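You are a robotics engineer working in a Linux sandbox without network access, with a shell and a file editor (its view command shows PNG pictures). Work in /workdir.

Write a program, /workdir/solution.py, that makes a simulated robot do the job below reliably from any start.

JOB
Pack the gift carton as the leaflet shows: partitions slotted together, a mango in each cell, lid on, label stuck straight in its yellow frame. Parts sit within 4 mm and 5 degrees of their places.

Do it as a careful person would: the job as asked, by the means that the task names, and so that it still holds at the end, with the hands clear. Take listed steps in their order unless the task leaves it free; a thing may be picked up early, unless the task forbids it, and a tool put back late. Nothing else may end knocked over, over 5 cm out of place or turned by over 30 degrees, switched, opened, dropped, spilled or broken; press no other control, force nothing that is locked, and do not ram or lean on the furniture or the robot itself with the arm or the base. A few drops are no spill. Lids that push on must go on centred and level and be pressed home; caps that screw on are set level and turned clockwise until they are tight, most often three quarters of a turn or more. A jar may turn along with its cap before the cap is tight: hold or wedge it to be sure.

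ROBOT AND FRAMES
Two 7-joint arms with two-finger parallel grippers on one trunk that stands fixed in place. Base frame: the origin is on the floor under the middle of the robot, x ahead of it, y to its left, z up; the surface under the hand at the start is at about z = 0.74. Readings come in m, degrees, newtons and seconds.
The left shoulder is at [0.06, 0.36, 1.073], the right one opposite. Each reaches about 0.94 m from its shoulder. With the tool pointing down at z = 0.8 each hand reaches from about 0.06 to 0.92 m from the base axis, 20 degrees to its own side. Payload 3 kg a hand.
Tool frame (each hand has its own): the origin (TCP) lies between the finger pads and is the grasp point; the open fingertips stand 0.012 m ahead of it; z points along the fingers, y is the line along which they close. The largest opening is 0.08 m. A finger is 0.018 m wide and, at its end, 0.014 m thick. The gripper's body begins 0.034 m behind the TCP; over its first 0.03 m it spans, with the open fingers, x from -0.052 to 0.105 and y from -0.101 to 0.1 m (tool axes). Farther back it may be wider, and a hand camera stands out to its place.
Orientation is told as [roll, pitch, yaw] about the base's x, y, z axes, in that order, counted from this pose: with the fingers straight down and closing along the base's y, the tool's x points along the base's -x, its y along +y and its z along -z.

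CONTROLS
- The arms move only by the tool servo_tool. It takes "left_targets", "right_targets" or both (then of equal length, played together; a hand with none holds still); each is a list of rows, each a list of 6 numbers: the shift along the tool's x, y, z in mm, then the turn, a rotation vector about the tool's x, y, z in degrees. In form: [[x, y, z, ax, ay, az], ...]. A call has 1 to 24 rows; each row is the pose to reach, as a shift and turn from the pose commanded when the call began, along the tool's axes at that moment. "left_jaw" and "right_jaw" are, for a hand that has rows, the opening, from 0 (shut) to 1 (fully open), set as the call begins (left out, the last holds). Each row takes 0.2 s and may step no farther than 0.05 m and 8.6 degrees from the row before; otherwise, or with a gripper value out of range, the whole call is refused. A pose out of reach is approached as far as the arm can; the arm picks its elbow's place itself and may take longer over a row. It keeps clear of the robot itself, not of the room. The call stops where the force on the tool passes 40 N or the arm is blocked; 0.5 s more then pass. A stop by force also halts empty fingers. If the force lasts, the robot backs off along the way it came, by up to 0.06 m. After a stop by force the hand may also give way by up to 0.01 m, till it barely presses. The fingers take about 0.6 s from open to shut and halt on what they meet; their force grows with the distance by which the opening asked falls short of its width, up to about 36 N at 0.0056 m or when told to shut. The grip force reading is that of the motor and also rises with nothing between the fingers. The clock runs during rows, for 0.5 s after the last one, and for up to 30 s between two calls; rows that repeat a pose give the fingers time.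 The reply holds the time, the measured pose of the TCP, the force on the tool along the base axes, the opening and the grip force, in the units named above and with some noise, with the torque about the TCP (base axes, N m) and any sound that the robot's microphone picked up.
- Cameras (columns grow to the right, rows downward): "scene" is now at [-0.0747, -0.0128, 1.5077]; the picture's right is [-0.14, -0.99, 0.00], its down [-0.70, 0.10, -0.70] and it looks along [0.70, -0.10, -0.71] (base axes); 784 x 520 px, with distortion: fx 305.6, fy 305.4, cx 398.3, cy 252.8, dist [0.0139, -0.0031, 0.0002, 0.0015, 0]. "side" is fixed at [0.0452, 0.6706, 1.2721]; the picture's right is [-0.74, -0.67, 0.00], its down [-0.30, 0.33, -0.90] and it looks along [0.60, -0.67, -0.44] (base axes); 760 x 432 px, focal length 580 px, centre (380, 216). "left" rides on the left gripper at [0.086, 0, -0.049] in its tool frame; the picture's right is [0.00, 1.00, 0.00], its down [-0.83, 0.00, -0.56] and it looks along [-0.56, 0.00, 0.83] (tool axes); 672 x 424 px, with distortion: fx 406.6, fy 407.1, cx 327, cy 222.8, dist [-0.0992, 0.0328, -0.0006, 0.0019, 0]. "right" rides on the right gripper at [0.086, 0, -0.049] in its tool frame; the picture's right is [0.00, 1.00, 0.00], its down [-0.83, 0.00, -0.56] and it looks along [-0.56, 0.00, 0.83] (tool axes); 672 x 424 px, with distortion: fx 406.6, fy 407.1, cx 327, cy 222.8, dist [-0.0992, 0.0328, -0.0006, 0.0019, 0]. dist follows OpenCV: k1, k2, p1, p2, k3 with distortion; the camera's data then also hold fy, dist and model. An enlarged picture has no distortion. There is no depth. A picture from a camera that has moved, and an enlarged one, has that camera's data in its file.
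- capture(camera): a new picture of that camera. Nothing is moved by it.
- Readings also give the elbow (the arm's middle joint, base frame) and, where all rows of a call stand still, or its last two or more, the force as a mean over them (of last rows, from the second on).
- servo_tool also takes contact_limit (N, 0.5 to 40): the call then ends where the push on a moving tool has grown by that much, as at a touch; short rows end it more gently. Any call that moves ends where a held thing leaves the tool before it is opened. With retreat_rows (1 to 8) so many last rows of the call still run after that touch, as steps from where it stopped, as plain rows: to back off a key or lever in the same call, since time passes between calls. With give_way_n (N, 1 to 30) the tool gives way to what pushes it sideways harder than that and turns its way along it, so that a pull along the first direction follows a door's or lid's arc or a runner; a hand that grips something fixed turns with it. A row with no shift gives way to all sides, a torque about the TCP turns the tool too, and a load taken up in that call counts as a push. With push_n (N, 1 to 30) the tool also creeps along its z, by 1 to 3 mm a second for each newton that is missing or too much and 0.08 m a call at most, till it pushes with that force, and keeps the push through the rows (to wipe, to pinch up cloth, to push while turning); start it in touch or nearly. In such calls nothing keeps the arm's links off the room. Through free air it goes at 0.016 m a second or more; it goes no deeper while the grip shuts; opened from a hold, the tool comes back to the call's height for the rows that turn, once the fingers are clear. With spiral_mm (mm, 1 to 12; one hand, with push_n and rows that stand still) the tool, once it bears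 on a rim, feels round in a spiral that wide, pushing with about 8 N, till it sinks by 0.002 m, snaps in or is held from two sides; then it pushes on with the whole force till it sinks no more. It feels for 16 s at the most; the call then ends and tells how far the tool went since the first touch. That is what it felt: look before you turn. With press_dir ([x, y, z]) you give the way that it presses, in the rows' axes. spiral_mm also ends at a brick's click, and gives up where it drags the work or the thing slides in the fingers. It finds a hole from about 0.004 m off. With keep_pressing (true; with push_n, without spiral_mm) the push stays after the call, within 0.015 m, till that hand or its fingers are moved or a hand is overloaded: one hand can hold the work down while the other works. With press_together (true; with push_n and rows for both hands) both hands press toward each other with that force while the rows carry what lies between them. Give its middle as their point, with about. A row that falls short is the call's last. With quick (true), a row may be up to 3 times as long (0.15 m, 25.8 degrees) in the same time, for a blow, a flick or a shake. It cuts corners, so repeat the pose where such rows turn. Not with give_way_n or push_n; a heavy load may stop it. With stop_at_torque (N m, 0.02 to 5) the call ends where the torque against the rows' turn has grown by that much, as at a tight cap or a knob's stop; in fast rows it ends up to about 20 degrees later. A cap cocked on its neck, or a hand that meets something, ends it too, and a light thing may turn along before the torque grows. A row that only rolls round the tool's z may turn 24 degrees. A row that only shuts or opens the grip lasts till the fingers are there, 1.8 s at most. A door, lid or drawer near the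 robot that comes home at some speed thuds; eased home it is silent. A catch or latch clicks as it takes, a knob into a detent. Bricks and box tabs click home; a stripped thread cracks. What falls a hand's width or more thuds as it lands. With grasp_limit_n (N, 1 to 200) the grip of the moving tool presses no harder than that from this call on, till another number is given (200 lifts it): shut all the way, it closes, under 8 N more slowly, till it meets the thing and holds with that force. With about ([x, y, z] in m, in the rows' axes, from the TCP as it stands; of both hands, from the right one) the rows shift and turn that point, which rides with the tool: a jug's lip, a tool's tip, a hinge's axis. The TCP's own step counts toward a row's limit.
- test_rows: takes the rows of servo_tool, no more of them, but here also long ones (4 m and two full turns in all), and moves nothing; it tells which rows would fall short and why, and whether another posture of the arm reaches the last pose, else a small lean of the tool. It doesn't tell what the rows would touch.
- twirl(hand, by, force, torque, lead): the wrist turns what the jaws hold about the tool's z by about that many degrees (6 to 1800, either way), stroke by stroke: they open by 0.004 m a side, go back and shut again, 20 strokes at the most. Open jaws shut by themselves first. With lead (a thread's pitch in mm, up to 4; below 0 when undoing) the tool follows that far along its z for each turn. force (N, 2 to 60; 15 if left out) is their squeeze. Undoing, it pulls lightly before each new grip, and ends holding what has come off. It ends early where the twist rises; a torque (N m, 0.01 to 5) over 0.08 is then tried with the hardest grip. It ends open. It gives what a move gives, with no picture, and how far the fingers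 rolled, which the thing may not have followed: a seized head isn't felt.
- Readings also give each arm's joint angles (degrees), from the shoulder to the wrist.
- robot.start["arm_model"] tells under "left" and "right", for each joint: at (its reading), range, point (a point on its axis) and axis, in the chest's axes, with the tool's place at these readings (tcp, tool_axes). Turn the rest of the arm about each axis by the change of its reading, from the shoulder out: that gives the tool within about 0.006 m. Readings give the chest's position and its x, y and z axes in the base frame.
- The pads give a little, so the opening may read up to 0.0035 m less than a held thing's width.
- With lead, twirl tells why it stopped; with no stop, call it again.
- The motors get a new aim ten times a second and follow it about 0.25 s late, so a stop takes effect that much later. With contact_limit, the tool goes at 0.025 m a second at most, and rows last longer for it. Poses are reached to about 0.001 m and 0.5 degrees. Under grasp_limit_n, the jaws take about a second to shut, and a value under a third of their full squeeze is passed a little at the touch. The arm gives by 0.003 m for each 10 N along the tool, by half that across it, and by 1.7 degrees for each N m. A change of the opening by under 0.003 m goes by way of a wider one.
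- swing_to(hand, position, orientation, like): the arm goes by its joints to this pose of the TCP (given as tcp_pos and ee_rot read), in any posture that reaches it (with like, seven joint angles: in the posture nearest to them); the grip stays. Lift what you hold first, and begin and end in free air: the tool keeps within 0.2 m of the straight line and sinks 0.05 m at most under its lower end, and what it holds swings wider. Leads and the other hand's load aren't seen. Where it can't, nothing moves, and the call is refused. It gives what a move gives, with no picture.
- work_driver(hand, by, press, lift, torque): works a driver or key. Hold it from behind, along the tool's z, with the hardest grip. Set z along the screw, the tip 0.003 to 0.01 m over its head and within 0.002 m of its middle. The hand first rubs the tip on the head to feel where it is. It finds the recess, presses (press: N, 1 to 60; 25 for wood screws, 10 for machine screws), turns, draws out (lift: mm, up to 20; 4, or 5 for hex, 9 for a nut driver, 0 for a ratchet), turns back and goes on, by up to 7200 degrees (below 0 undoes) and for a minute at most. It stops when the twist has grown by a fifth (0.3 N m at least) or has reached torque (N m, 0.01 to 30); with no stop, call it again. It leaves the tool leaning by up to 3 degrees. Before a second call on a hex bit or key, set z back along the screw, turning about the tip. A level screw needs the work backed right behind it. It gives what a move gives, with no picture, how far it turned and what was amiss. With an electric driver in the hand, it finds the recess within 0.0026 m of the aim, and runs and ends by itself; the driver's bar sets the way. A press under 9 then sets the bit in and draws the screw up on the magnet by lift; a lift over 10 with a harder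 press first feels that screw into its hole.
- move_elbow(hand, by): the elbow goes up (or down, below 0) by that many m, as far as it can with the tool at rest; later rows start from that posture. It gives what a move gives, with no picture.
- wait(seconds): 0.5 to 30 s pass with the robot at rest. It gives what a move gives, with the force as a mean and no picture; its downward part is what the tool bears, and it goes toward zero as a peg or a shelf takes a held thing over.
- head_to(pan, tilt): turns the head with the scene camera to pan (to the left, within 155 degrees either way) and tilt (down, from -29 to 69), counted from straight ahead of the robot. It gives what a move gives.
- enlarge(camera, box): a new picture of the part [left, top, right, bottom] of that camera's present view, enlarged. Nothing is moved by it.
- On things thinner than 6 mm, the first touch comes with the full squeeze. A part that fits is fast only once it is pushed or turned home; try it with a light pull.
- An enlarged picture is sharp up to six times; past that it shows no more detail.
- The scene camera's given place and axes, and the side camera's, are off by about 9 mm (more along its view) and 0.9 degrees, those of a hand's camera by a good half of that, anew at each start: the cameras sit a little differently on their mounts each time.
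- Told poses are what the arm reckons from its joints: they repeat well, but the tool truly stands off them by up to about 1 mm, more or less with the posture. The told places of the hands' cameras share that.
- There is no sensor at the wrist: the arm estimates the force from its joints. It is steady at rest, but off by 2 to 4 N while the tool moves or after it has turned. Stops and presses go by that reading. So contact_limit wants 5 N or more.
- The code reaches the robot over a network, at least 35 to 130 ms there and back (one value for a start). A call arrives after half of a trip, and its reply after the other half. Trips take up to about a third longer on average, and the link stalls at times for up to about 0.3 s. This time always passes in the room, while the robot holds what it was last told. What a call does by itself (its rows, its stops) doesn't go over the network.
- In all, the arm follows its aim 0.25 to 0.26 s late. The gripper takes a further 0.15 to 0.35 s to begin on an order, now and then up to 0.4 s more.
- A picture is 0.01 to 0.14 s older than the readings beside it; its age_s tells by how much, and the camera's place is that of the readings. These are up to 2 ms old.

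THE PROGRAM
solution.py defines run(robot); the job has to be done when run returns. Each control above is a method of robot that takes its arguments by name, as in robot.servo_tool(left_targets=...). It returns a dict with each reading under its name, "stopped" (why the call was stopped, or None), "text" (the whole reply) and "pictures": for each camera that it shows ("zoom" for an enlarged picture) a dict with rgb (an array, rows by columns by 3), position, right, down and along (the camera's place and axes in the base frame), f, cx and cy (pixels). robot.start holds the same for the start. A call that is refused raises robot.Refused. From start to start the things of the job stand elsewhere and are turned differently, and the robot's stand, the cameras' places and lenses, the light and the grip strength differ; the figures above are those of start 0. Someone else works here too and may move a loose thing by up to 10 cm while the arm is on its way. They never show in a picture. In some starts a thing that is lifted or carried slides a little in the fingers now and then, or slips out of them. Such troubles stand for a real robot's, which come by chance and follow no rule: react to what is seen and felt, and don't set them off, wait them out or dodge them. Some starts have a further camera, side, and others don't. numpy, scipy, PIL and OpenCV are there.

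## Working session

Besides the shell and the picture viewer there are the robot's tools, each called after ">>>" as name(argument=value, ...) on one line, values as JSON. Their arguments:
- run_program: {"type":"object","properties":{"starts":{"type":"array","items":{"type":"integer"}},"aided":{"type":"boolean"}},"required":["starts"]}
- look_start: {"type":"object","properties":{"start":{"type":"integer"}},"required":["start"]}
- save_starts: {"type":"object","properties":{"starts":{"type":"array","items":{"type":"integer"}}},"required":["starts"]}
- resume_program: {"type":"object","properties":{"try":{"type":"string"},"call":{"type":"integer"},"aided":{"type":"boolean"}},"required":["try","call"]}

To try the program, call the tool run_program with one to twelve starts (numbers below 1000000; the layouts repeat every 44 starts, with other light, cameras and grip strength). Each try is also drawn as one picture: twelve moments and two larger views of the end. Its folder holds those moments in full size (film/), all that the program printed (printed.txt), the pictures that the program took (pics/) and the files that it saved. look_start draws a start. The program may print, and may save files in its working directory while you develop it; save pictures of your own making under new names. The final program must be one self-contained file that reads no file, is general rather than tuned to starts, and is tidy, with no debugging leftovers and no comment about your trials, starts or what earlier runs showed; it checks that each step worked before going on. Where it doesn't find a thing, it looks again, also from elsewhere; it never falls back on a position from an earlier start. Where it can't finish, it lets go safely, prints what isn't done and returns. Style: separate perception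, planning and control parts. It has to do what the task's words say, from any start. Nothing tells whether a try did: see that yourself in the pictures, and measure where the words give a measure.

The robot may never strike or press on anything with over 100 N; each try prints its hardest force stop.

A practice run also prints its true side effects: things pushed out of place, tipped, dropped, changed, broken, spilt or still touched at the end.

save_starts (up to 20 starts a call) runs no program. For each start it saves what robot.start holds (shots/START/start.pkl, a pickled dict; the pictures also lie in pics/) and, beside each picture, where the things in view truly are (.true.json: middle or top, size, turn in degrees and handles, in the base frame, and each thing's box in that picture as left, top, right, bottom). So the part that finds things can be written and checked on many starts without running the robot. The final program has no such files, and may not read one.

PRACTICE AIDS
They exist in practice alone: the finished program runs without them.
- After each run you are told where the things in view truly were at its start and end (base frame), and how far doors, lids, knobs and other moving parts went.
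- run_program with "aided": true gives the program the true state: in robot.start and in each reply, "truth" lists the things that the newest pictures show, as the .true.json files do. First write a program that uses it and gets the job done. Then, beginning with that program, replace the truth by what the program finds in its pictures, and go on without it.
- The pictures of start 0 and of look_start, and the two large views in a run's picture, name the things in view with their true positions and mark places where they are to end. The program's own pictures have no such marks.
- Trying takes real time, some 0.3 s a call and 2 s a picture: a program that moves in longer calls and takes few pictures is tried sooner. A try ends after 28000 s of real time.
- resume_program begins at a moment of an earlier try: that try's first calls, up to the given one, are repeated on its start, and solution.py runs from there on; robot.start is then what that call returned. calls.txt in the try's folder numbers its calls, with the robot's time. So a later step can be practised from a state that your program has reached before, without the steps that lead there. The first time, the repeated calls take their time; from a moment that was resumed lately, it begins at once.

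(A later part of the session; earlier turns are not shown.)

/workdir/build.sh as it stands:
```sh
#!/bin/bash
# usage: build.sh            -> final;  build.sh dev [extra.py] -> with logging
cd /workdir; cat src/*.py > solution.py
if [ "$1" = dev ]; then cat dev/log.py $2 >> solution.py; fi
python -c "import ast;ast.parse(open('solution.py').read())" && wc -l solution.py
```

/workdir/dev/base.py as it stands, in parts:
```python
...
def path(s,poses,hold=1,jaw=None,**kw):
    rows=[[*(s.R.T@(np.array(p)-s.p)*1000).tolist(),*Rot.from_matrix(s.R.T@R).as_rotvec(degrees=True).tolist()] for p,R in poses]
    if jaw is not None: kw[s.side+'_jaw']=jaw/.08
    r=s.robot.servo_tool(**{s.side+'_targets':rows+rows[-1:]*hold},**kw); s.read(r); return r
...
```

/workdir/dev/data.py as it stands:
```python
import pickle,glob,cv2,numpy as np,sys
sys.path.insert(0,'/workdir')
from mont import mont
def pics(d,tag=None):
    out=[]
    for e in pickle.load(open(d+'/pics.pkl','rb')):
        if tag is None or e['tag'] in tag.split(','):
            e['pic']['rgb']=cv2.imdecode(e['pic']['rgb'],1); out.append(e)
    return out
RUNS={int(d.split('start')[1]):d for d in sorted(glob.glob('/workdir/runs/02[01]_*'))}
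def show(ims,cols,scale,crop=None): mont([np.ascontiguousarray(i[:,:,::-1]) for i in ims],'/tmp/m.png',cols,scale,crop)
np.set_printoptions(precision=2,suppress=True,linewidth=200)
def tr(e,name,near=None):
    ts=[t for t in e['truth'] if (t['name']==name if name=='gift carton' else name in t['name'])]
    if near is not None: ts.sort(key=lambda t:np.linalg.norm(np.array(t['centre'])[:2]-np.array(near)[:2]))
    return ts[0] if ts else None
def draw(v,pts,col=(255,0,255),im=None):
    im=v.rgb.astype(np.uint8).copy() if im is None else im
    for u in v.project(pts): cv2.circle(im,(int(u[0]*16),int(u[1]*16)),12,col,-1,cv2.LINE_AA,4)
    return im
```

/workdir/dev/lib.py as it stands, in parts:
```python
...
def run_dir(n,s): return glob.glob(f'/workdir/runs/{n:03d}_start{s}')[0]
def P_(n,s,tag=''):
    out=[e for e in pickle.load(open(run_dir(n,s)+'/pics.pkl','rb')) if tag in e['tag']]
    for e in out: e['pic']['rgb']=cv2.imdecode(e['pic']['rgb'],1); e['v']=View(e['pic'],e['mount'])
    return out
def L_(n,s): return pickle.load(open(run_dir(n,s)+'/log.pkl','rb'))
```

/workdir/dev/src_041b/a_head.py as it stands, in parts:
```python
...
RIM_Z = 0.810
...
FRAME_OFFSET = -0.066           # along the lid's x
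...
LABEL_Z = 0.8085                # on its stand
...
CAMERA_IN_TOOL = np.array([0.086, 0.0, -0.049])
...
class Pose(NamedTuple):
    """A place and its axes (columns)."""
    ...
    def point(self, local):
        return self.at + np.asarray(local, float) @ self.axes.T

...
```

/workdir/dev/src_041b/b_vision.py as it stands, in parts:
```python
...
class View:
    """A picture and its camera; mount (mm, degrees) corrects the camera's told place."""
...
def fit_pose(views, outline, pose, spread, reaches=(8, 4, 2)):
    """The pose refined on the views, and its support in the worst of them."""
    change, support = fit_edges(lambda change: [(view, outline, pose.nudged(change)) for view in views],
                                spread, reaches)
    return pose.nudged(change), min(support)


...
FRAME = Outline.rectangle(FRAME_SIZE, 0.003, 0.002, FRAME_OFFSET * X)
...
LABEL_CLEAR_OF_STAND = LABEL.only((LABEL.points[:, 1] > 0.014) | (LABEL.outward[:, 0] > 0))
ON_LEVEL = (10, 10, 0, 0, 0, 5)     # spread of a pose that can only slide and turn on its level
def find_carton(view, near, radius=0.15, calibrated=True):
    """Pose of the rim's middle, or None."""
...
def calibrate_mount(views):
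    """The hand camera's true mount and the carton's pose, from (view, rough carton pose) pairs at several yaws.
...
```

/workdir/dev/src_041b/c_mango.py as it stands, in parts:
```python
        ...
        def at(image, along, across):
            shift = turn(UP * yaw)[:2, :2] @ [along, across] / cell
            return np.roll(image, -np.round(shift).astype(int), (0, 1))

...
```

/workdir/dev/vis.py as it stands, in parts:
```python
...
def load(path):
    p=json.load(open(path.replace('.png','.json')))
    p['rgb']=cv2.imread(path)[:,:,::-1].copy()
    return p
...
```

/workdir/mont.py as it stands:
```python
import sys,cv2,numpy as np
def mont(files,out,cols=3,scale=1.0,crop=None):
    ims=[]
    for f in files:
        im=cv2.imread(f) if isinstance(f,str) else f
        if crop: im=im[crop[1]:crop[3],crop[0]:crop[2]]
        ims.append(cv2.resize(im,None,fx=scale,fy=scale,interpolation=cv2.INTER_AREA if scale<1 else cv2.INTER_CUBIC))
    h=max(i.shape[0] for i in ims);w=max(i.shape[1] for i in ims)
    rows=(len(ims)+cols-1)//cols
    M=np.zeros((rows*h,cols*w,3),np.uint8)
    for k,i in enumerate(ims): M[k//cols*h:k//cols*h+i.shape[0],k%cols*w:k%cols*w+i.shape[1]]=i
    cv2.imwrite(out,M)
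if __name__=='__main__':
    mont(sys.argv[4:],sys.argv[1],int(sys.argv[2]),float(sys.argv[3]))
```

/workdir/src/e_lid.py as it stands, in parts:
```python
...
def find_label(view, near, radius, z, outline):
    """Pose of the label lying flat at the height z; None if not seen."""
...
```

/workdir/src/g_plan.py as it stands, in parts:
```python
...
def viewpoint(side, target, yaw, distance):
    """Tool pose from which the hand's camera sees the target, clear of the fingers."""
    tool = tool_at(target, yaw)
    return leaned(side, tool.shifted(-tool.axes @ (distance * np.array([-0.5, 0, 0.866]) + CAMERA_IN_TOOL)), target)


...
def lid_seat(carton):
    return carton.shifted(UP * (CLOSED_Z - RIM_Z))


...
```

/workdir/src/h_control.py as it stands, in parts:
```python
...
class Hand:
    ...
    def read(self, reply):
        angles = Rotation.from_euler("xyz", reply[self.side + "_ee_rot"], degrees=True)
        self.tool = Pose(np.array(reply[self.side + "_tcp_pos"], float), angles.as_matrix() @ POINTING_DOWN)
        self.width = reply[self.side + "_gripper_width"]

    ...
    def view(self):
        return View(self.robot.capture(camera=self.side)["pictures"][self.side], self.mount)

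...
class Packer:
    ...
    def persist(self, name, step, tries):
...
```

```bash
cd /workdir; cat dev/lib.py; ls runs/042_start102 runs/042_start102/pics | tail -40; tail -75 runs/042_start102/calls.txt | cut -c1-150
```

```text
import sys,time,glob; sys.path.insert(0,'/workdir/dev')
from data import *
for f in sorted(glob.glob('/workdir/src/[a-g]_*.py')): exec(compile(open(f).read(),f,'exec'))
np.set_printoptions(precision=2,suppress=True,linewidth=200)
M=pickle.load(open('/workdir/dev/mounts.pkl','rb'))
def V(s,e): return View(e['pic'],M.get((s,e['cam']),np.zeros(6)))
def run_dir(n,s): return glob.glob(f'/workdir/runs/{n:03d}_start{s}')[0]
def P_(n,s,tag=''):
    out=[e for e in pickle.load(open(run_dir(n,s)+'/pics.pkl','rb')) if tag in e['tag']]
    for e in out: e['pic']['rgb']=cv2.imdecode(e['pic']['rgb'],1); e['v']=View(e['pic'],e['mount'])
    return out
def L_(n,s): return pickle.load(open(run_dir(n,s)+'/log.pkl','rb'))
265_right.json
265_right.png
267_right.json
267_right.png
270_right.json
270_right.png
276_right.json
276_right.png
280_right.json
280_right.png
290_right.json
290_right.png
293_right.json
293_right.png
296_right.json
296_right.png
299_right.json
299_right.png
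314_left.json
314_left.png
327_right.json
327_right.png
330_right.json
330_right.png
334_right.json
334_right.png
349_left.json
349_left.png
361_right.json
361_right.png
365_right.json
365_right.png
368_right.json
368_right.png
378_right.json
378_right.png
382_right.json
382_right.png
385_right.json
385_right.png
272 424.0 s servo_tool
273 424.2 s capture
274 427.4 s servo_tool
275 428.2 s swing_to
276 432.0 s servo_tool
277 433.2 s servo_tool
278 436.6 s servo_tool
279 437.9 s servo_tool
280 439.5 s servo_tool
281 442.7 s servo_tool
282 444.5 s swing_to
283 448.7 s servo_tool
284 449.7 s servo_tool
285 449.8 s capture
286 451.1 s servo_tool
287 454.1 s servo_tool
288 454.2 s capture
289 457.6 s servo_tool
290 458.7 s servo_tool
291 458.8 s capture
292 461.4 s servo_tool
293 462.8 s servo_tool
294 463.8 s servo_tool
295 466.2 s servo_tool
296 468.0 s servo_tool
297 469.2 s servo_tool
298 470.4 s servo_tool
299 471.6 s servo_tool
300 472.9 s servo_tool
301 475.9 s servo_tool
302 477.1 s servo_tool
303 480.7 s servo_tool
304 484.1 s servo_tool
305 484.2 s capture
306 487.5 s servo_tool
307 488.3 s swing_to
308 492.1 s servo_tool
309 493.4 s servo_tool
310 496.6 s servo_tool
311 497.6 s servo_tool
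312 499.2 s servo_tool
313 502.6 s servo_tool
314 503.8 s swing_to
315 507.6 s servo_tool
316 508.6 s servo_tool
317 508.7 s capture
318 510.2 s servo_tool
319 512.6 s servo_tool
320 512.7 s capture
321 516.0 s servo_tool
322 517.0 s servo_tool
323 517.1 s capture
324 519.8 s servo_tool
325 521.2 s servo_tool
326 522.1 s servo_tool
327 524.5 s servo_tool
328 526.0 s servo_tool
329 529.0 s servo_tool
330 530.2 s swing_to
331 534.0 s servo_tool
332 535.0 s servo_tool
333 535.2 s capture
334 536.6 s servo_tool
335 539.3 s servo_tool
336 539.4 s capture
337 542.6 s servo_tool
338 543.6 s servo_tool
339 543.7 s capture
340 546.4 s servo_tool
341 547.8 s servo_tool
342 548.7 s servo_tool
343 549.9 s servo_tool
344 551.3 s servo_tool
345 555.1 s servo_tool
346 557.1 s swing_to
```

View /workdir/runs/042_start102/film.png

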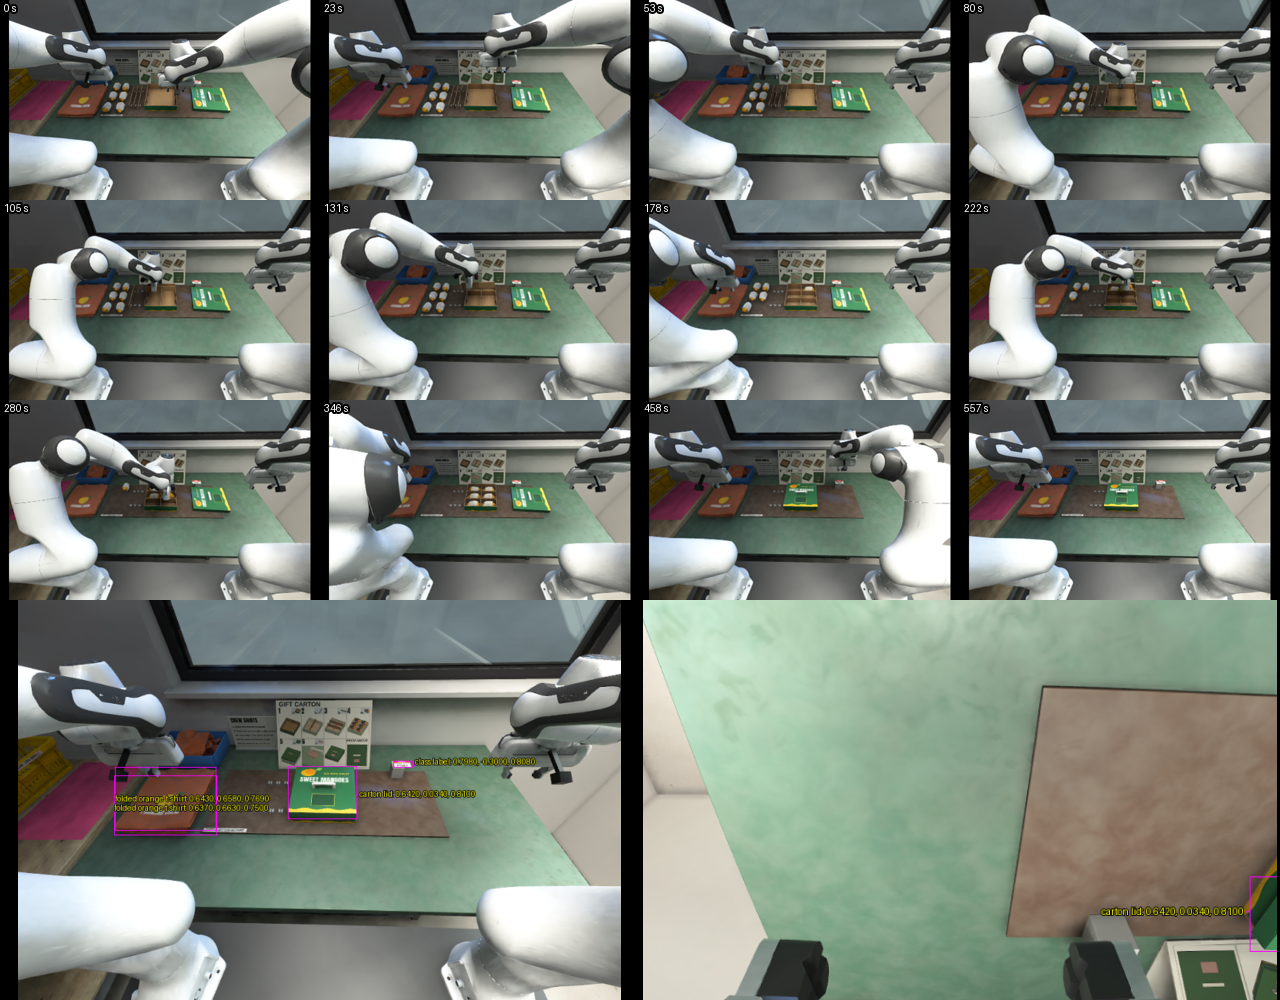

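```bash
cd /workdir; cat dev/data.py | head -30; sed -n 1,200p dev/vis.py | head -5; ls runs/042_start102/pics/*.png | tail -24 | xargs -n1 basename | tr '\n' ' '; python - <<'E'
import cv2,glob,numpy as np
fs=sorted(glob.glob('/workdir/runs/042_start102/pics/*.png'))
fs=[f for f in fs if int(f.split('/')[-1][:3])>=240]
print(len(fs))
ims=[]
for f in fs[-20:]:
    im=cv2.imread(f); im=cv2.resize(im,None,fx=0.55,fy=0.55,interpolation=cv2.INTER_AREA); cv2.putText(im,f.split('/')[-1],(5,15),0,0.5,(0,0,255),1); ims.append(im)
while len(ims)%4: ims.append(ims[0]*0)
cv2.imwrite('/tmp/m.png',np.vstack([np.hstack(ims[i:i+4]) for i in range(0,len(ims),4)]))
E
```

```text
import pickle,glob,cv2,numpy as np,sys
sys.path.insert(0,'/workdir')
from mont import mont
def pics(d,tag=None):
    out=[]
    for e in pickle.load(open(d+'/pics.pkl','rb')):
        if tag is None or e['tag'] in tag.split(','):
            e['pic']['rgb']=cv2.imdecode(e['pic']['rgb'],1); out.append(e)
    return out
RUNS={int(d.split('start')[1]):d for d in sorted(glob.glob('/workdir/runs/02[01]_*'))}
def show(ims,cols,scale,crop=None): mont([np.ascontiguousarray(i[:,:,::-1]) for i in ims],'/tmp/m.png',cols,scale,crop)
np.set_printoptions(precision=2,suppress=True,linewidth=200)
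def tr(e,name,near=None):
    ts=[t for t in e['truth'] if (t['name']==name if name=='gift carton' else name in t['name'])]
    if near is not None: ts.sort(key=lambda t:np.linalg.norm(np.array(t['centre'])[:2]-np.array(near)[:2]))
    return ts[0] if ts else None
def draw(v,pts,col=(255,0,255),im=None):
    im=v.rgb.astype(np.uint8).copy() if im is None else im
    for u in v.project(pts): cv2.circle(im,(int(u[0]*16),int(u[1]*16)),12,col,-1,cv2.LINE_AA,4)
    return im
import json,cv2,numpy as np,pickle
def load(path):
    p=json.load(open(path.replace('.png','.json')))
    p['rgb']=cv2.imread(path)[:,:,::-1].copy()
    return p
243_left.png 251_left.png 253_left.png 260_left.png 265_right.png 267_right.png 270_right.png 276_right.png 280_right.png 290_right.png 293_right.png 296_right.png 299_right.png 314_left.png 327_right.png 330_right.png 334_right.png 349_left.png 361_right.png 365_right.png 368_right.png 378_right.png 382_right.png 385_right.png 24
```

View /tmp/m.png

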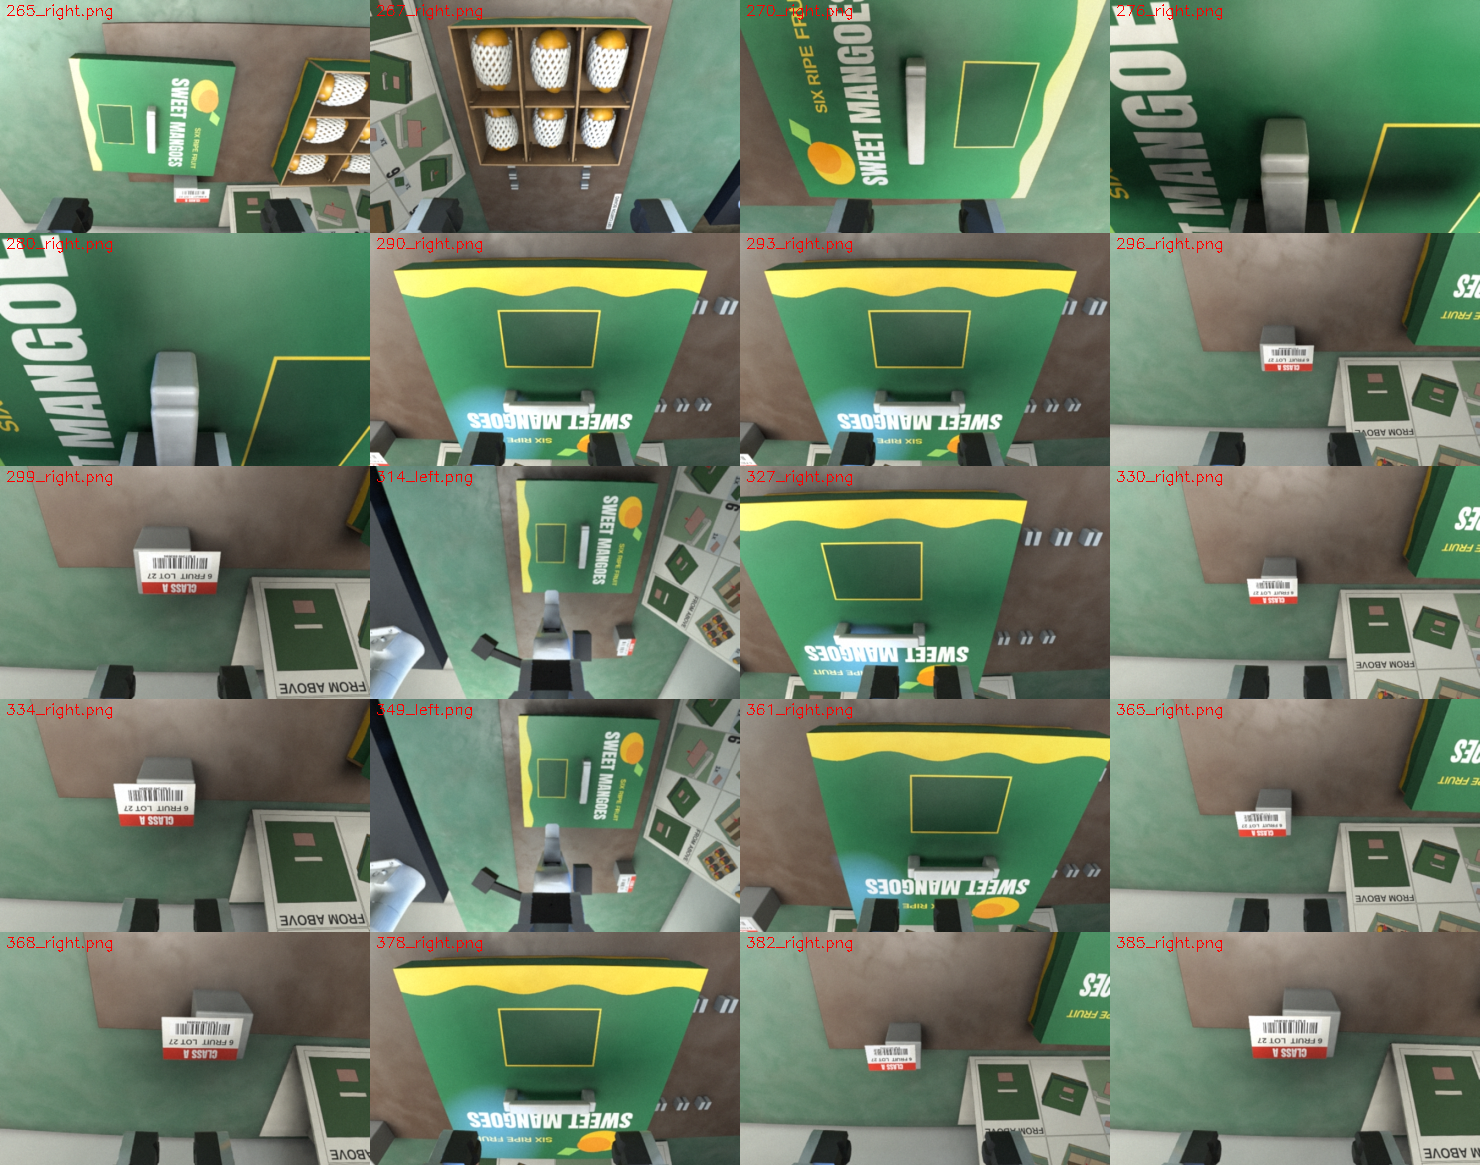

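```bash
cd /workdir; cat dev/mkres.py; echo ------; cat dev/x_label.py; echo ------; cat dev/t14.py; echo -----; cat dev/sl.py; head -30 runs/042_start102/calls.txt | tr '\n' ';'; cat runs/042_start102/pics/299_right.json
```

```text
# python mkres.py RUN starts tag body.py -> dev build that restores state by the tool pose at resume
from lib import *
import subprocess
n=int(sys.argv[1]); st=[]
for s in map(int,sys.argv[2].split(',')):
    P=P_(n,s); e=[e for e in P if sys.argv[3] in e['tag']][-1]
    m={c:[x['mount'] for x in P if x['cam']==c and x['call']<=e['call']][-1].tolist() for c in ('left','right')}
    st.append(dict(t=L_(n,s)[e['call']][1].get('t') or L_(n,s)[e['call']-1][1]['t'],m=m,c=[e['carton'][0].tolist(),e['carton'][1].tolist()]))
    print(s,e['call'],open(run_dir(n,s)+'/calls.txt').read().splitlines()[e['call']-2:e['call']+1])
open('/tmp/x.py','w').write(open('/workdir/dev/x_drop.py').read()+f'''
_ST={st!r}
def _restore(packer):
    s=min(_ST,key=lambda s:abs(s['t']-packer.robot.start['t']))
    for k,h in packer.hands.items(): h.mount=np.array(s['m'][k])
    packer.carton=Pose(*map(np.array,s['c']))
'''+open(sys.argv[4]).read())
subprocess.run('/workdir/build.sh dev /tmp/x.py',shell=True)
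------
class _Dropped(Exception): pass
def _arm(packer, T):
    """drop whatever is held after T seconds of carrying"""
    state = dict(t=0.0, on=True)
    for hand in packer.hands.values():
        def servo(poses, opening=None, hand=hand, **kw):
            if state['on'] and hand.taken_at is not None:
                dur = 0.2 * len(poses)
                if state['t'] + dur > T:
                    k = int((T - state['t']) / 0.2); state['on'] = False
                    if k: Hand.servo(hand, poses[:k], opening, **kw)
                    hand.taken_at = None
                    Hand.servo(hand, (poses[k:] + [poses[-1]] * 3)[:4], hand.width + 0.014, **kw)
                    raise Trouble('dropped by test')
                state['t'] += dur
            return Hand.servo(hand, poses, opening, **kw)
        hand.servo = servo
    return state
def _rng(packer, salt=0):
    s = packer.robot.start
    return np.random.default_rng([salt, int(s['pictures']['scene']['rgb'][::7, ::7].sum())])
def _main(packer):
    global label_scoop, label_pinch
    off = _rng(packer).choice([0.003, 0.0, 0.0, -0.003]); S, Pn = label_scoop, label_pinch
    label_scoop = lambda l, *a: S(l.shifted(Y * off), *a)
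    label_pinch = lambda l, *a: Pn(l.shifted(Y * off), *a)
    packer.get_bearings()
    packer.persist("lid", packer.close_lid, 3)
    lay = packer.lay_label
    def lay2(hand, place, pinch):
        print('off', off, 'pinch', np.round([pinch.free * 1000, pinch.aside * 1000, pinch.skew], 1)); lay(hand, place, pinch)
    packer.lay_label = lay2
    packer.persist("label", packer.stick_label, 1)
------
from t12 import *
n=int(sys.argv[1])
for s in map(int,sys.argv[2:]):
    L=L_(n,s); out=[]
    for i,(tag,r) in enumerate(L):
        if 't' in r and ('lay_label' in tag):
            t=[t for t in r['truth'] if 'lid' in t['name']]; l=[t for t in r['truth'] if 'label' in t['name']]
            if not out: c0=np.array(t[0]['centre'])-[.066,0,-.003]
            lid=np.array(t[0]['centre'])-[.066,0,-.003]
            out.append(f"[{(lid-c0)[1]*1000:.0f} L{(l[0]['centre'][1]-lid[1])*1000:.0f},{(l[0]['centre'][2]-.813)*1000:.0f} T{(tool_of(r,'right').point([0,0,.012])-lid)[1]*1000:.0f}]")
    print(s,*out[-8:])
-----
from lib import *
def show_log(n,s,a,b,names,side,only=None):
    for i,(tag,r) in enumerate(L_(n,s)):
        if a<=i<=b and 't' in r and (only is None or any(k in tag for k in only)):
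            p=np.array(r[side+'_tcp_pos']); out=[]
            for name in names.split(','):
                ts=[t for t in r['truth'] if (name==t['name'] if name=='gift carton' else name in t['name'])]
                t=min(ts,key=lambda t:np.linalg.norm(np.array(t['centre'])-p)) if ts else None
                out.append(t and f"{(np.array(t['centre'])*1000).round().astype(int)} {t['yaw']:.0f} t{t['tilt']}")
            print(i,tag[-26:],f"{r['t']:.0f}",(p*1000).round().astype(int),r[side+'_gripper_width'],np.round(r[side+'_ft_force']).astype(int),(r['stopped'] or '')[:7],*out)
if __name__=='__main__':
    a=sys.argv; show_log(int(a[1]),int(a[2]),int(a[3]),int(a[4]),a[5],a[6],a[7].split(',') if len(a)>7 else None)
1 3.3 s servo_tool;2 4.4 s swing_to;3 7.5 s servo_tool;4 7.6 s capture;5 12.6 s servo_tool;6 13.6 s swing_to;7 17.8 s servo_tool;8 17.9 s capture;9 20.6 s servo_tool;10 20.8 s capture;11 23.2 s servo_tool;12 23.3 s capture;13 25.8 s servo_tool;14 25.9 s capture;15 28.4 s servo_tool;16 28.5 s capture;17 33.0 s servo_tool;18 34.5 s swing_to;19 38.3 s servo_tool;20 38.4 s capture;21 41.2 s servo_tool;22 41.3 s capture;23 44.0 s servo_tool;24 44.1 s capture;25 46.6 s servo_tool;26 46.8 s capture;27 49.3 s servo_tool;28 49.4 s capture;29 53.4 s servo_tool;30 53.5 s capture;{"position": [0.6973, -0.2615, 0.9811], "right": [-0.0025, 1.0, -0.0026], "down": [0.826, 0.0035, 0.5638], "along": [0.5638, -0.0008, -0.826], "f": 406.6, "cx": 327.0, "cy": 222.8, "fy": 407.1, "dist": [-0.0992, 0.0328, -0.0006, 0.0019, 0], "model": "radial", "age_s": 0.045}
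```

```bash
cd /workdir/dev; cat > clean.py <<'E'
# state of a clean-build run, from its saved pictures
from lib import *
import json,os
def CP(n,s):
    """(call, cam, picture) of each capture"""
    d=run_dir(n,s); calls=[int(l.split()[0]) for l in open(d+'/calls.txt') if 'capture' in l]
    fs=[f for f in sorted(glob.glob(d+'/pics/*.png')) if not os.path.basename(f).startswith('000')]
    assert len(fs)==len(calls),(len(fs),len(calls))
    out=[]
    for c,f in zip(calls,fs):
        p=json.load(open(f.replace('.png','.json'))); p['rgb']=cv2.imread(f)[:,:,::-1].copy(); out.append((c,os.path.basename(f)[4:-4],p))
    return out
def state(n,s):
    f=f'/tmp/state_{n}_{s}.pkl'
    if os.path.exists(f): return pickle.load(open(f,'rb'))
    P=CP(n,s); c=find_carton(View(P[0][2]),np.array([.63,0,RIM_Z]),.2,False); m={}
    for side,ps in (('right',P[1:6]),('left',P[6:11])):
        assert all(p[1]==side for p in ps)
        vs=[(View(p[2]),find_carton(View(p[2]),c.at,.05,False)) for p in ps]
        m[side],c=calibrate_mount([v for v in vs if v[1]])
    out=dict(m={k:v.tolist() for k,v in m.items()},c=[c.at.tolist(),c.axes.tolist()])
    pickle.dump(out,open(f,'wb')); return out
def first_frame_look(n,s):
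    """call of the first close look at the closed lid"""
    st=state(n,s); c=Pose(*map(np.array,st['c']))
    for call,cam,p in CP(n,s)[30:]:
        if cam=='right' and np.linalg.norm(np.array(p['position'])-viewpoint('right',lid_seat(c).point([FRAME_OFFSET,0,0]),c.yaw,.2).point(CAMERA_IN_TOOL))<.02 and p['right'][1]>.99: return call
if __name__=='__main__':
    n=int(sys.argv[1]); ST=[]
    for s in map(int,sys.argv[2].split(',')):
        st=state(n,s); call=first_frame_look(n,s)
        st['t']=float(open(run_dir(n,s)+'/calls.txt').read().splitlines()[call-1].split()[1]); ST.append(st); print(s,call,st['t'],np.round(st['m']['right'],1))
    open('/tmp/st.py','w').write(f'''
_ST={ST!r}
def _restore(packer):
    s=min(_ST,key=lambda s:abs(s['t']-packer.robot.start['t']))
    for k,h in packer.hands.items(): h.mount=np.array(s['m'][k])
    packer.bench=packer.carton=Pose(*map(np.array,s['c'])); packer.lid=lid_seat(packer.carton)
''')
E
python clean.py 42 100,101,102,103,104,105,106,107
```

```text
100 287 433.9 [-1.2 -1.6 -5.2 -0.6  0.4  0.2]
101 248 391.1 [-5.  -0.6  7.2 -0.1  0.2  0.3]
102 250 387.2 [ 1.5 -1.6 -3.2 -0.   0.  -0.1]
103 247 392.8 [ 1.9  5.2 -5.6  0.4  0.4  0.1]
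104 278 416.2 [ 3.2  0.5  0.3  0.5 -0.1  0. ]
105 247 387.8 [-0.9 -0.6  4.5 -0.3  0.  -0.4]
106 268 404.6 [5.2 7.4 1.8 0.3 0.4 0.2]
107 336 550.4 [-1.2  1.9  3.   0.2  0.4 -0.3]
```

```bash
cd /workdir; cat > dev/r_label.py <<'E'
def _main(packer):
    _restore(packer)
    hand = packer.hands['right']
    tr = hand.trace
    def trace(poses, opening=None):
        tr(poses, opening)
        if hand.tool.at[2] < 0.87: hand.view()
    hand.trace = trace
    packer.persist("label", packer.stick_label, 1)
E
cat /tmp/st.py dev/r_label.py > /tmp/x.py; ./build.sh dev /tmp/x.py
```

```text
1940 solution.py
```

>>> resume_program(try="042_start102", call=250, aided=true)

```text
start 102: the program ran to its end; ended at 490 s after 97 calls; force stops 0; side effects: none; picture: runs/043_start102/film.png
truly, at the start (base frame, m): two-slot partition middle [0.645, 0.205, 0.774], turned 0.0 degrees; one-slot partition middle [0.645, 0.24, 0.774], turned 0.0 degrees; one-slot partition middle [0.645, 0.275, 0.774], turned 0.0 degrees; gift mango middle [0.535, 0.345, 0.773], turned 2.0 degrees; gift mango middle [0.536, 0.444, 0.773], turned 175.0 degrees; gift mango middle [0.65, 0.352, 0.772], turned -4.0 degrees; gift mango middle [0.653, 0.435, 0.773], turned 1.0 degrees; gift mango middle [0.771, 0.355, 0.773], turned -178.0 degrees; gift mango middle [0.77, 0.436, 0.773], turned -4.0 degrees; carton lid middle [0.64, -0.338, 0.774], turned -3.0 degrees; class label middle [0.797, -0.26, 0.808], turned -90.0 degrees; gift carton middle [0.645, 0.04, 0.779], turned -90.0 degrees; gift carton board middle [0.645, 0.04, 0.774], turned -90.0 degrees; folded orange t-shirt middle [0.643, 0.658, 0.769], turned -89.0 degrees; folded orange t-shirt middle [0.637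, 0.663, 0.75], turned -91.0 degrees
truly, at the end (base frame, m): two-slot partition middle [0.642, 0.04, 0.778], turned 0.0 degrees; one-slot partition middle [0.684, 0.04, 0.778], turned -91.0 degrees; one-slot partition middle [0.601, 0.04, 0.778], turned -91.0 degrees; gift mango middle [0.725, -0.023, 0.777], turned -93.0 degrees; gift mango middle [0.728, 0.097, 0.777], turned 90.0 degrees; gift mango middle [0.641, -0.017, 0.777], turned -91.0 degrees; gift mango middle [0.644, 0.095, 0.777], turned -93.0 degrees; gift mango middle [0.561, 0.098, 0.777], turned -92.0 degrees; gift mango middle [0.559, -0.017, 0.777], turned -92.0 degrees; carton lid middle [0.644, 0.042, 0.81], turned -91.0 degrees; class label middle [0.578, 0.041, 0.813], turned -90.0 degrees; gift carton middle [0.643, 0.04, 0.779], turned -91.0 degrees; gift carton board middle [0.645, 0.04, 0.774], turned -90.0 degrees; folded orange t-shirt middle [0.643, 0.658, 0.769], turned -89.0 degrees; gift carton leaflet middle [0.935, 0.04, 0.873], turned -90.0 degrees; folded orange t-shirt middle [0.637, 0.663, 0.75], turned -91.0 degrees
The label is 1.3 mm and 0.5 degrees off its place.
```

```bash
cd /workdir/dev; sed -n 250,276p ../runs/042_start102/calls.txt | tr '\n' ';'; echo; python sl.py 43 102 0 32 "label,lid" right; python - <<'E'
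from clean import *
st=state(42,102); c=Pose(*map(np.array,st['c'])); lid=lid_seat(c)
for call,cam,p in CP(42,102):
    if call>=250 and cam=='right':
        v=View(p,np.array(st['m']['right']))
        l,s=fit_pose([v],FRAME,lid,ON_LEVEL,(16,8,4,2))
        lab=find_label(v,np.array([.797,-.27,LABEL_Z]),.08,LABEL_Z,LABEL_CLEAR_OF_STAND)
        print(call,(l.at*1000).round(1) if s>.5 else None, lab and ((lab.at*1000).round(1),round(lab.yaw,1)))
E
```

```text
250 387.2 s capture;251 388.3 s servo_tool;252 389.3 s servo_tool;253 389.4 s capture;254 390.9 s servo_tool;255 393.7 s servo_tool;256 393.8 s capture;257 397.0 s servo_tool;258 398.0 s servo_tool;259 398.1 s capture;260 400.7 s servo_tool;261 402.1 s servo_tool;262 403.2 s servo_tool;263 405.6 s servo_tool;264 407.0 s servo_tool;265 408.8 s servo_tool;266 410.0 s servo_tool;267 411.2 s servo_tool;268 412.9 s servo_tool;269 416.0 s servo_tool;270 417.2 s servo_tool;271 420.8 s servo_tool;272 424.0 s servo_tool;273 424.2 s capture;274 427.4 s servo_tool;275 428.2 s swing_to;276 432.0 s servo_tool;
0 start 387 [562  40 937] 0.0386 [0 0 3]  [ 797 -260  808] -90 t0 [642  40 810] -91 t0
1 ok_at_frame/look/travel/go 388 [566  40 944] 0.0386 [ 0 -1  2]  [ 797 -260  808] -90 t0 [642  40 810] -91 t0
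2 ok_at_frame/look/travel/go 389 [567  39 938] 0.0386 [0 0 2]  [ 797 -260  808] -90 t0 [642  40 810] -91 t0
4 search/look/travel/rise/go 391 [566  39 945] 0.0386 [ 0 -1  2]  [ 797 -260  808] -90 t0 [642  40 810] -91 t0
5 abel/search/look/travel/go 394 [ 701 -262 1022] 0.0386 [-2 -2  2]  [ 797 -260  808] -90 t0 [642  40 810] -91 t0
7 /take_label/look/travel/go 397 [ 783 -261  945] 0.0386 [ 0 -1  1]  [ 797 -260  808] -90 t0 [642  40 810] -91 t0
8 /take_label/look/travel/go 398 [ 783 -261  933] 0.0386 [-1 -1  2]  [ 797 -260  808] -90 t0 [642  40 810] -91 t0
10 /stick_label/take_label/go 401 [ 797 -232  868] 0.0517 [ 0 -1  2]  [ 797 -260  808] -90 t0 [642  40 810] -91 t0
12 label/take_label/settle/go 402 [ 796 -232  818] 0.0517 [0 0 4]  [ 797 -260  808] -90 t0 [642  40 810] -91 t0
14 label/take_label/settle/go 404 [ 797 -233  818] 0.0517 [-1  0  3]  [ 797 -260  808] -90 t0 [642  40 810] -91 t0
16 ain/stick_label/take_label 406 [ 797 -251  841] 0.0517 [0 0 3]  [ 797 -264  818] -90 t0 [642  40 810] -91 t0
18 ain/stick_label/take_label 408 [ 796 -248  837] 0.0422 [0 0 4]  [ 797 -264  817] -90 t0 [642  40 810] -91 t0
19 ain/stick_label/take_label 409 [ 797 -244  833] 0.0296 [0 0 4]  [ 797 -265  819] -90 t0 [642  40 810] -91 t0
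20 ain/stick_label/take_label 411 [ 796 -241  829] 0.0195 [0 0 4]  [ 797 -265  818] -90 t0 [642  40 810] -91 t0
21 ain/stick_label/take_label 412 [ 797 -238  826] 0.0092 [0 0 4]  [ 797 -266  819] -90 t0 [642  40 810] -91 t0
22 ain/stick_label/take_label 413 [ 797 -234  821] 0.0004 [-1  1  3]  [ 797 -263  817] -90 t3 [642  40 810] -91 t0
23 /stick_label/take_label/go 416 [ 797 -254  871] 0.0004 [1 0 2]  [ 797 -276  851] -89 t43 [642  40 810] -91 t0
24 k_label/take_label/rise/go 417 [ 796 -254  946] 0.0004 [-1 -1  3]  [ 796 -276  925] -88 t43 [642  40 810] -91 t0
25 /stick_label/show_label/go 421 [ 576   40 1002] 0.0004 [-3 -2  0]  [575  64 983] 93 t141 [642  40 810] -91 t0
26 /show_label/look/travel/go 424 [ 577   39 1002] 0.0004 [-2 -2  1]  [576  64 984] 93 t142 [642  40 810] -91 t0
28 /show_label/park/travel/go 428 [ 577   40 1002] 0.0004 [-2 -1  0]  [575  65 983] 94 t141 [642  40 810] -91 t0
29 tick_label/show_label/park 428 [ 577   40 1002] 0.0004 [-2 -1  0]  [575  64 984] 94 t141 [642  40 810] -91 t0
30 n/stick_label/lay_label/go 432 [576  31 954] 0.0004 [-2 -2  3]  [575  18 926] -92 t67 [642  40 810] -91 t0
31 _label/lay_label/settle/go 433 [574  30 881] 0.0004 [ 0 -1  1]  [573  18 852] -92 t67 [642  40 810] -91 t0
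32 _label/lay_label/settle/go 434 [575  31 882] 0.0004 [-1  0  2]  [574  19 854] -92 t67 [642  40 810] -91 t0
250 [642.4  38.8 813. ] None
253 [642.7  38.8 813. ] None
256 None (array([ 796.8, -260.7,  808.5]), 0.2)
259 None (array([ 797.4, -260.6,  808.5]), 0.3)
285 [642.4  38.7 813. ] None
288 None (array([ 798.7, -284.5,  808.5]), 1.1)
291 None (array([ 798.8, -284.7,  808.5]), 0.9)
317 [642.4  33.2 813. ] None
320 None (array([ 797.8, -300.7,  808.5]), 1.6)
323 None (array([ 798.3, -300.6,  808.5]), 1.4)
333 [642.3  33.3 813. ] None
336 None (array([ 798.3, -300.6,  808.5]), 1.5)
339 None (array([ 798.6, -300.7,  808.5]), 1.5)
```

```bash
cd /workdir/dev; python - <<'E'
from lib import *
P=P_(43,102,'take_label')
print([(e['call'],e['tag'][-20:]) for e in P])
show([e['pic']['rgb'] for e in P if e['p'][2]<0.95][:8],3,0.7)
for i,(tag,r) in enumerate(L_(43,102)):
    if i in (14,16,18,19,20,21,22): print(i,[ {k:v for k,v in t.items() if k not in('box',)} for t in r['truth'] if 'label' in t['name']])
E
```

```text
[(6, 'bel/search/look/view'), (9, 'take_label/look/view'), (11, 'l/take_label/go/view'), (13, 'label/settle/go/view'), (15, 'label/settle/go/view'), (17, 'abel/take_label/view')]
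14 [{'name': 'class label', 'centre': [0.797, -0.26, 0.808], 'size': [0.07, 0.044, 0.0], 'yaw': -90.0, 'tilt': 0, 'foot_top_z': [0.808, 0.809]}]
16 [{'name': 'class label', 'centre': [0.797, -0.264, 0.818], 'size': [0.07, 0.044, 0.0], 'yaw': -90.0, 'tilt': 0, 'foot_top_z': [0.808, 0.827]}]
18 [{'name': 'class label', 'centre': [0.797, -0.264, 0.817], 'size': [0.07, 0.044, 0.0], 'yaw': -90.0, 'tilt': 0, 'foot_top_z': [0.808, 0.827]}]
19 [{'name': 'class label', 'centre': [0.797, -0.265, 0.819], 'size': [0.07, 0.044, 0.0], 'yaw': -90.0, 'tilt': 0, 'foot_top_z': [0.808, 0.829]}]
20 [{'name': 'class label', 'centre': [0.797, -0.265, 0.818], 'size': [0.07, 0.044, 0.0], 'yaw': -90.0, 'tilt': 0, 'foot_top_z': [0.808, 0.828]}]
21 [{'name': 'class label', 'centre': [0.797, -0.266, 0.819], 'size': [0.07, 0.044, 0.0], 'yaw': -90.0, 'tilt': 0, 'foot_top_z': [0.808, 0.829]}]
22 [{'name': 'class label', 'centre': [0.797, -0.263, 0.817], 'size': [0.07, 0.044, 0.0], 'yaw': -90.0, 'tilt': 3, 'foot_top_z': [0.808, 0.825]}]
```

View /tmp/m.png

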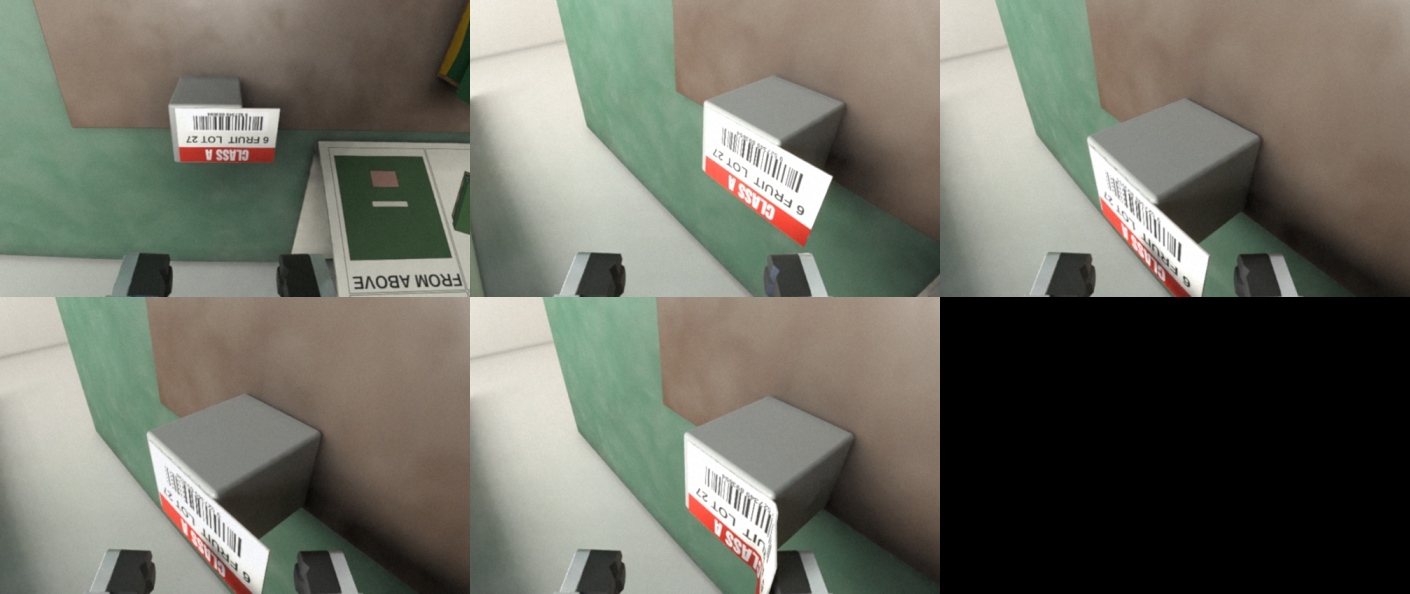

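```bash
cd /workdir/dev; python sl.py 33 30 0 2000 "label" right take_label,show_label,let_go | head -60; cat ../runs/033_start30/printed.txt; grep -l "slipped\|not in the fingers" ../runs/*/printed.txt | wc -l;  grep  "slipped\|not in the fingers" ../runs/*/printed.txt | cut -c9-120
```

```text
300 abel/search/look/travel/go 484 [ 749 -414 1021] 0.0385 [1 0 3]  [ 847 -410  808] -90 t0
302 /take_label/look/travel/go 489 [ 832 -412  932] 0.0385 [2 0 1]  [ 847 -410  808] -90 t0
304 /stick_label/take_label/go 492 [ 847 -383  869] 0.0514 [2 0 2]  [ 847 -410  808] -90 t0
305 label/take_label/settle/go 493 [ 846 -383  818] 0.0514 [ 1 -1  4]  [ 847 -410  808] -90 t0
306 label/take_label/settle/go 494 [ 846 -383  818] 0.0514 [1 0 4]  [ 847 -410  808] -90 t0
307 ain/stick_label/take_label 496 [ 846 -402  842] 0.0514 [ 0 -1  3]  [ 847 -412  818] -90 t19
308 ain/stick_label/take_label 498 [ 846 -398  837] 0.0414 [0 0 3]  [ 847 -412  817] -90 t17
309 ain/stick_label/take_label 499 [ 846 -395  834] 0.0303 [2 0 3]  [ 848 -434  808] -90 t0
310 ain/stick_label/take_label 500 [ 847 -391  829] 0.0204 [ 1 -1  3]  [ 848 -434  808] -90 t0
311 ain/stick_label/take_label 502 [ 846 -388  826] 0.0104 [ 1 -1  2]  [ 848 -434  808] -90 t0
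312 ain/stick_label/take_label 503 [ 846 -386  822] 0.0 [3 1 3]  [ 848 -434  808] -90 t0
313 /stick_label/take_label/go 506 [ 846 -406  872] 0.0 [ 1 -1  1]  [ 848 -434  808] -90 t0
314 k_label/take_label/rise/go 507 [ 846 -406  935] 0.0 [1 0 3]  [ 848 -434  808] -90 t0
315 /stick_label/show_label/go 510 [ 629 -111 1002] 0.0 [1 1 0]  [ 848 -434  808] -90 t0
316 /show_label/look/travel/go 514 [ 630 -111 1002] 0.0 [1 1 0]  [ 848 -434  808] -90 t0
318 /show_label/park/travel/go 518 [ 630 -110 1002] 0.0 [ 2  3 -1]  [ 848 -434  808] -90 t0
319 tick_label/show_label/park 519 [ 630 -110 1002] 0.0 [1 3 1]  [ 848 -434  808] -90 t0
320 o/set_down/lower/travel/go 523 [ 848 -384  914] 0.0 [ 0 -1  4]  [ 848 -434  808] -90 t0
321 o/set_down/lower/travel/go 524 [ 846 -386  871] 0.0 [1 0 4]  [ 848 -434  808] -90 t0
322 let_go/set_down/lower/feel 527 [ 847 -385  812] 0.0 [0 1 4]  [ 848 -434  808] -90 t0
323 in/let_go/set_down/release 529 [ 847 -381  812] 0.0155 [1 7 3]  [ 848 -434  812] -90 t0
324 in/let_go/set_down/rise/go 530 [ 847 -385  914] 0.0159 [ 0 -1  1]  [ 848 -434  808] -90 t0
327 abel/search/look/travel/go 536 [ 749 -414 1020] 0.0159 [ 1  1 -1]  [ 848 -434  808] -90 t0
329 /take_label/look/travel/go 540 [ 834 -435  932] 0.0159 [ 1  1 -1]  [ 848 -434  808] -90 t0
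331 /stick_label/take_label/go 543 [ 847 -407  868] 0.0522 [ 1 -2  0]  [ 848 -434  808] -90 t0
332 label/take_label/settle/go 544 [ 847 -407  818] 0.0522 [ 1  0 -1]  [ 848 -434  808] -90 t0
333 label/take_label/settle/go 545 [ 848 -407  818] 0.0522 [1 1 0]  [ 848 -434  808] -90 t0
334 ain/stick_label/take_label 548 [ 847 -418  842] 0.0536 [ 0 12  0]  [ 846 -440  813] -90 t0
335 ain/stick_label/take_label 549 [ 847 -415  839] 0.0414 [-6 17  2]  [ 846 -441  811] -90 t12
336 ain/stick_label/take_label 550 [ 848 -415  838] 0.0326 [-8 24 10]  [ 847 -443  812] -90 t15
337 ain/stick_label/take_label 551 [ 848 -413  836] 0.037 [ 0 -1  0] stopped [ 848 -440  811] -90 t10
338 ain/stick_label/take_label 552 [ 848 -404  825] 0.0115 [ 1 11  3]  [ 847 -440  811] -90 t9
339 ain/stick_label/take_label 554 [ 848 -403  824] 0.0015 [ 1 18  7]  [ 847 -442  814] -90 t0
340 /stick_label/take_label/go 557 [ 846 -437  870] 0.0004 [-1  0 -1]  [ 846 -467  845] -90 t43
341 k_label/take_label/rise/go 558 [ 847 -436  934] 0.0004 [0 2 0]  [ 846 -467  909] -91 t43
342 /stick_label/show_label/go 562 [ 628 -113 1003] 0.0004 [ 0  3 -3]  [625 -79 978] 96 t142
343 /show_label/look/travel/go 566 [ 627 -112 1004] 0.0004 [ 0  2 -3]  [624 -78 978] 96 t141
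345 /show_label/park/travel/go 569 [ 627 -112 1003] 0.0004 [ 0  1 -4]  [625 -77 977] 96 t141
346 tick_label/show_label/park 570 [ 627 -112 1003] 0.0004 [ 0  1 -4]  [625 -78 977] 96 t141
the label: it is not in the fingers
miss [-1.4  9.5] 0.5
miss [ 1.5 -7.1] -0.5
miss [ 1.1 -0.4] -1.0
The label is 0.7 mm and 0.0 degrees off its place.
The carton is packed.
16
021_start7/printed.txt:partition slipped 1
023_start13/printed.txt:the two-slot partition: it slipped out of the fingers
027_start10/printed.txt:the two-slot partition: it slipped out of the fingers
028_start19/printed.txt:0.0415 1.0 it slipped out of the fingers
029_start31/printed.txt:the far cross partition: it slipped out of the fingers
029_start33/printed.txt:the lid: it slipped out of the fingers
033_start30/printed.txt:the label: it is not in the fingers
033_start44/printed.txt:the far cross partition: it slipped out of the fingers
034_start1/printed.txt:-0.0415 T2.2: it slipped out of the fingers
034_start18/printed.txt:None T2.7: it slipped out of the fingers
034_start18/printed.txt:-0.0415 T0.6: it slipped out of the fingers
035_start1/printed.txt:-0.0415 T2.5: it slipped out of the fingers
040_start56/printed.txt:lid: it slipped out of the fingers
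041_start60/printed.txt:None: it slipped out of the fingers
041_start60/printed.txt:mangoes: it slipped out of the fingers
041_start60/printed.txt:lid: it slipped out of the fingers
041_start67/printed.txt:-0.0415: it slipped out of the fingers
042_start102/printed.txt:the label: it is not in the fingers
042_start102/printed.txt:the label: it is not in the fingers
042_start107/printed.txt:the far cross partition: it slipped out of the fingers
```

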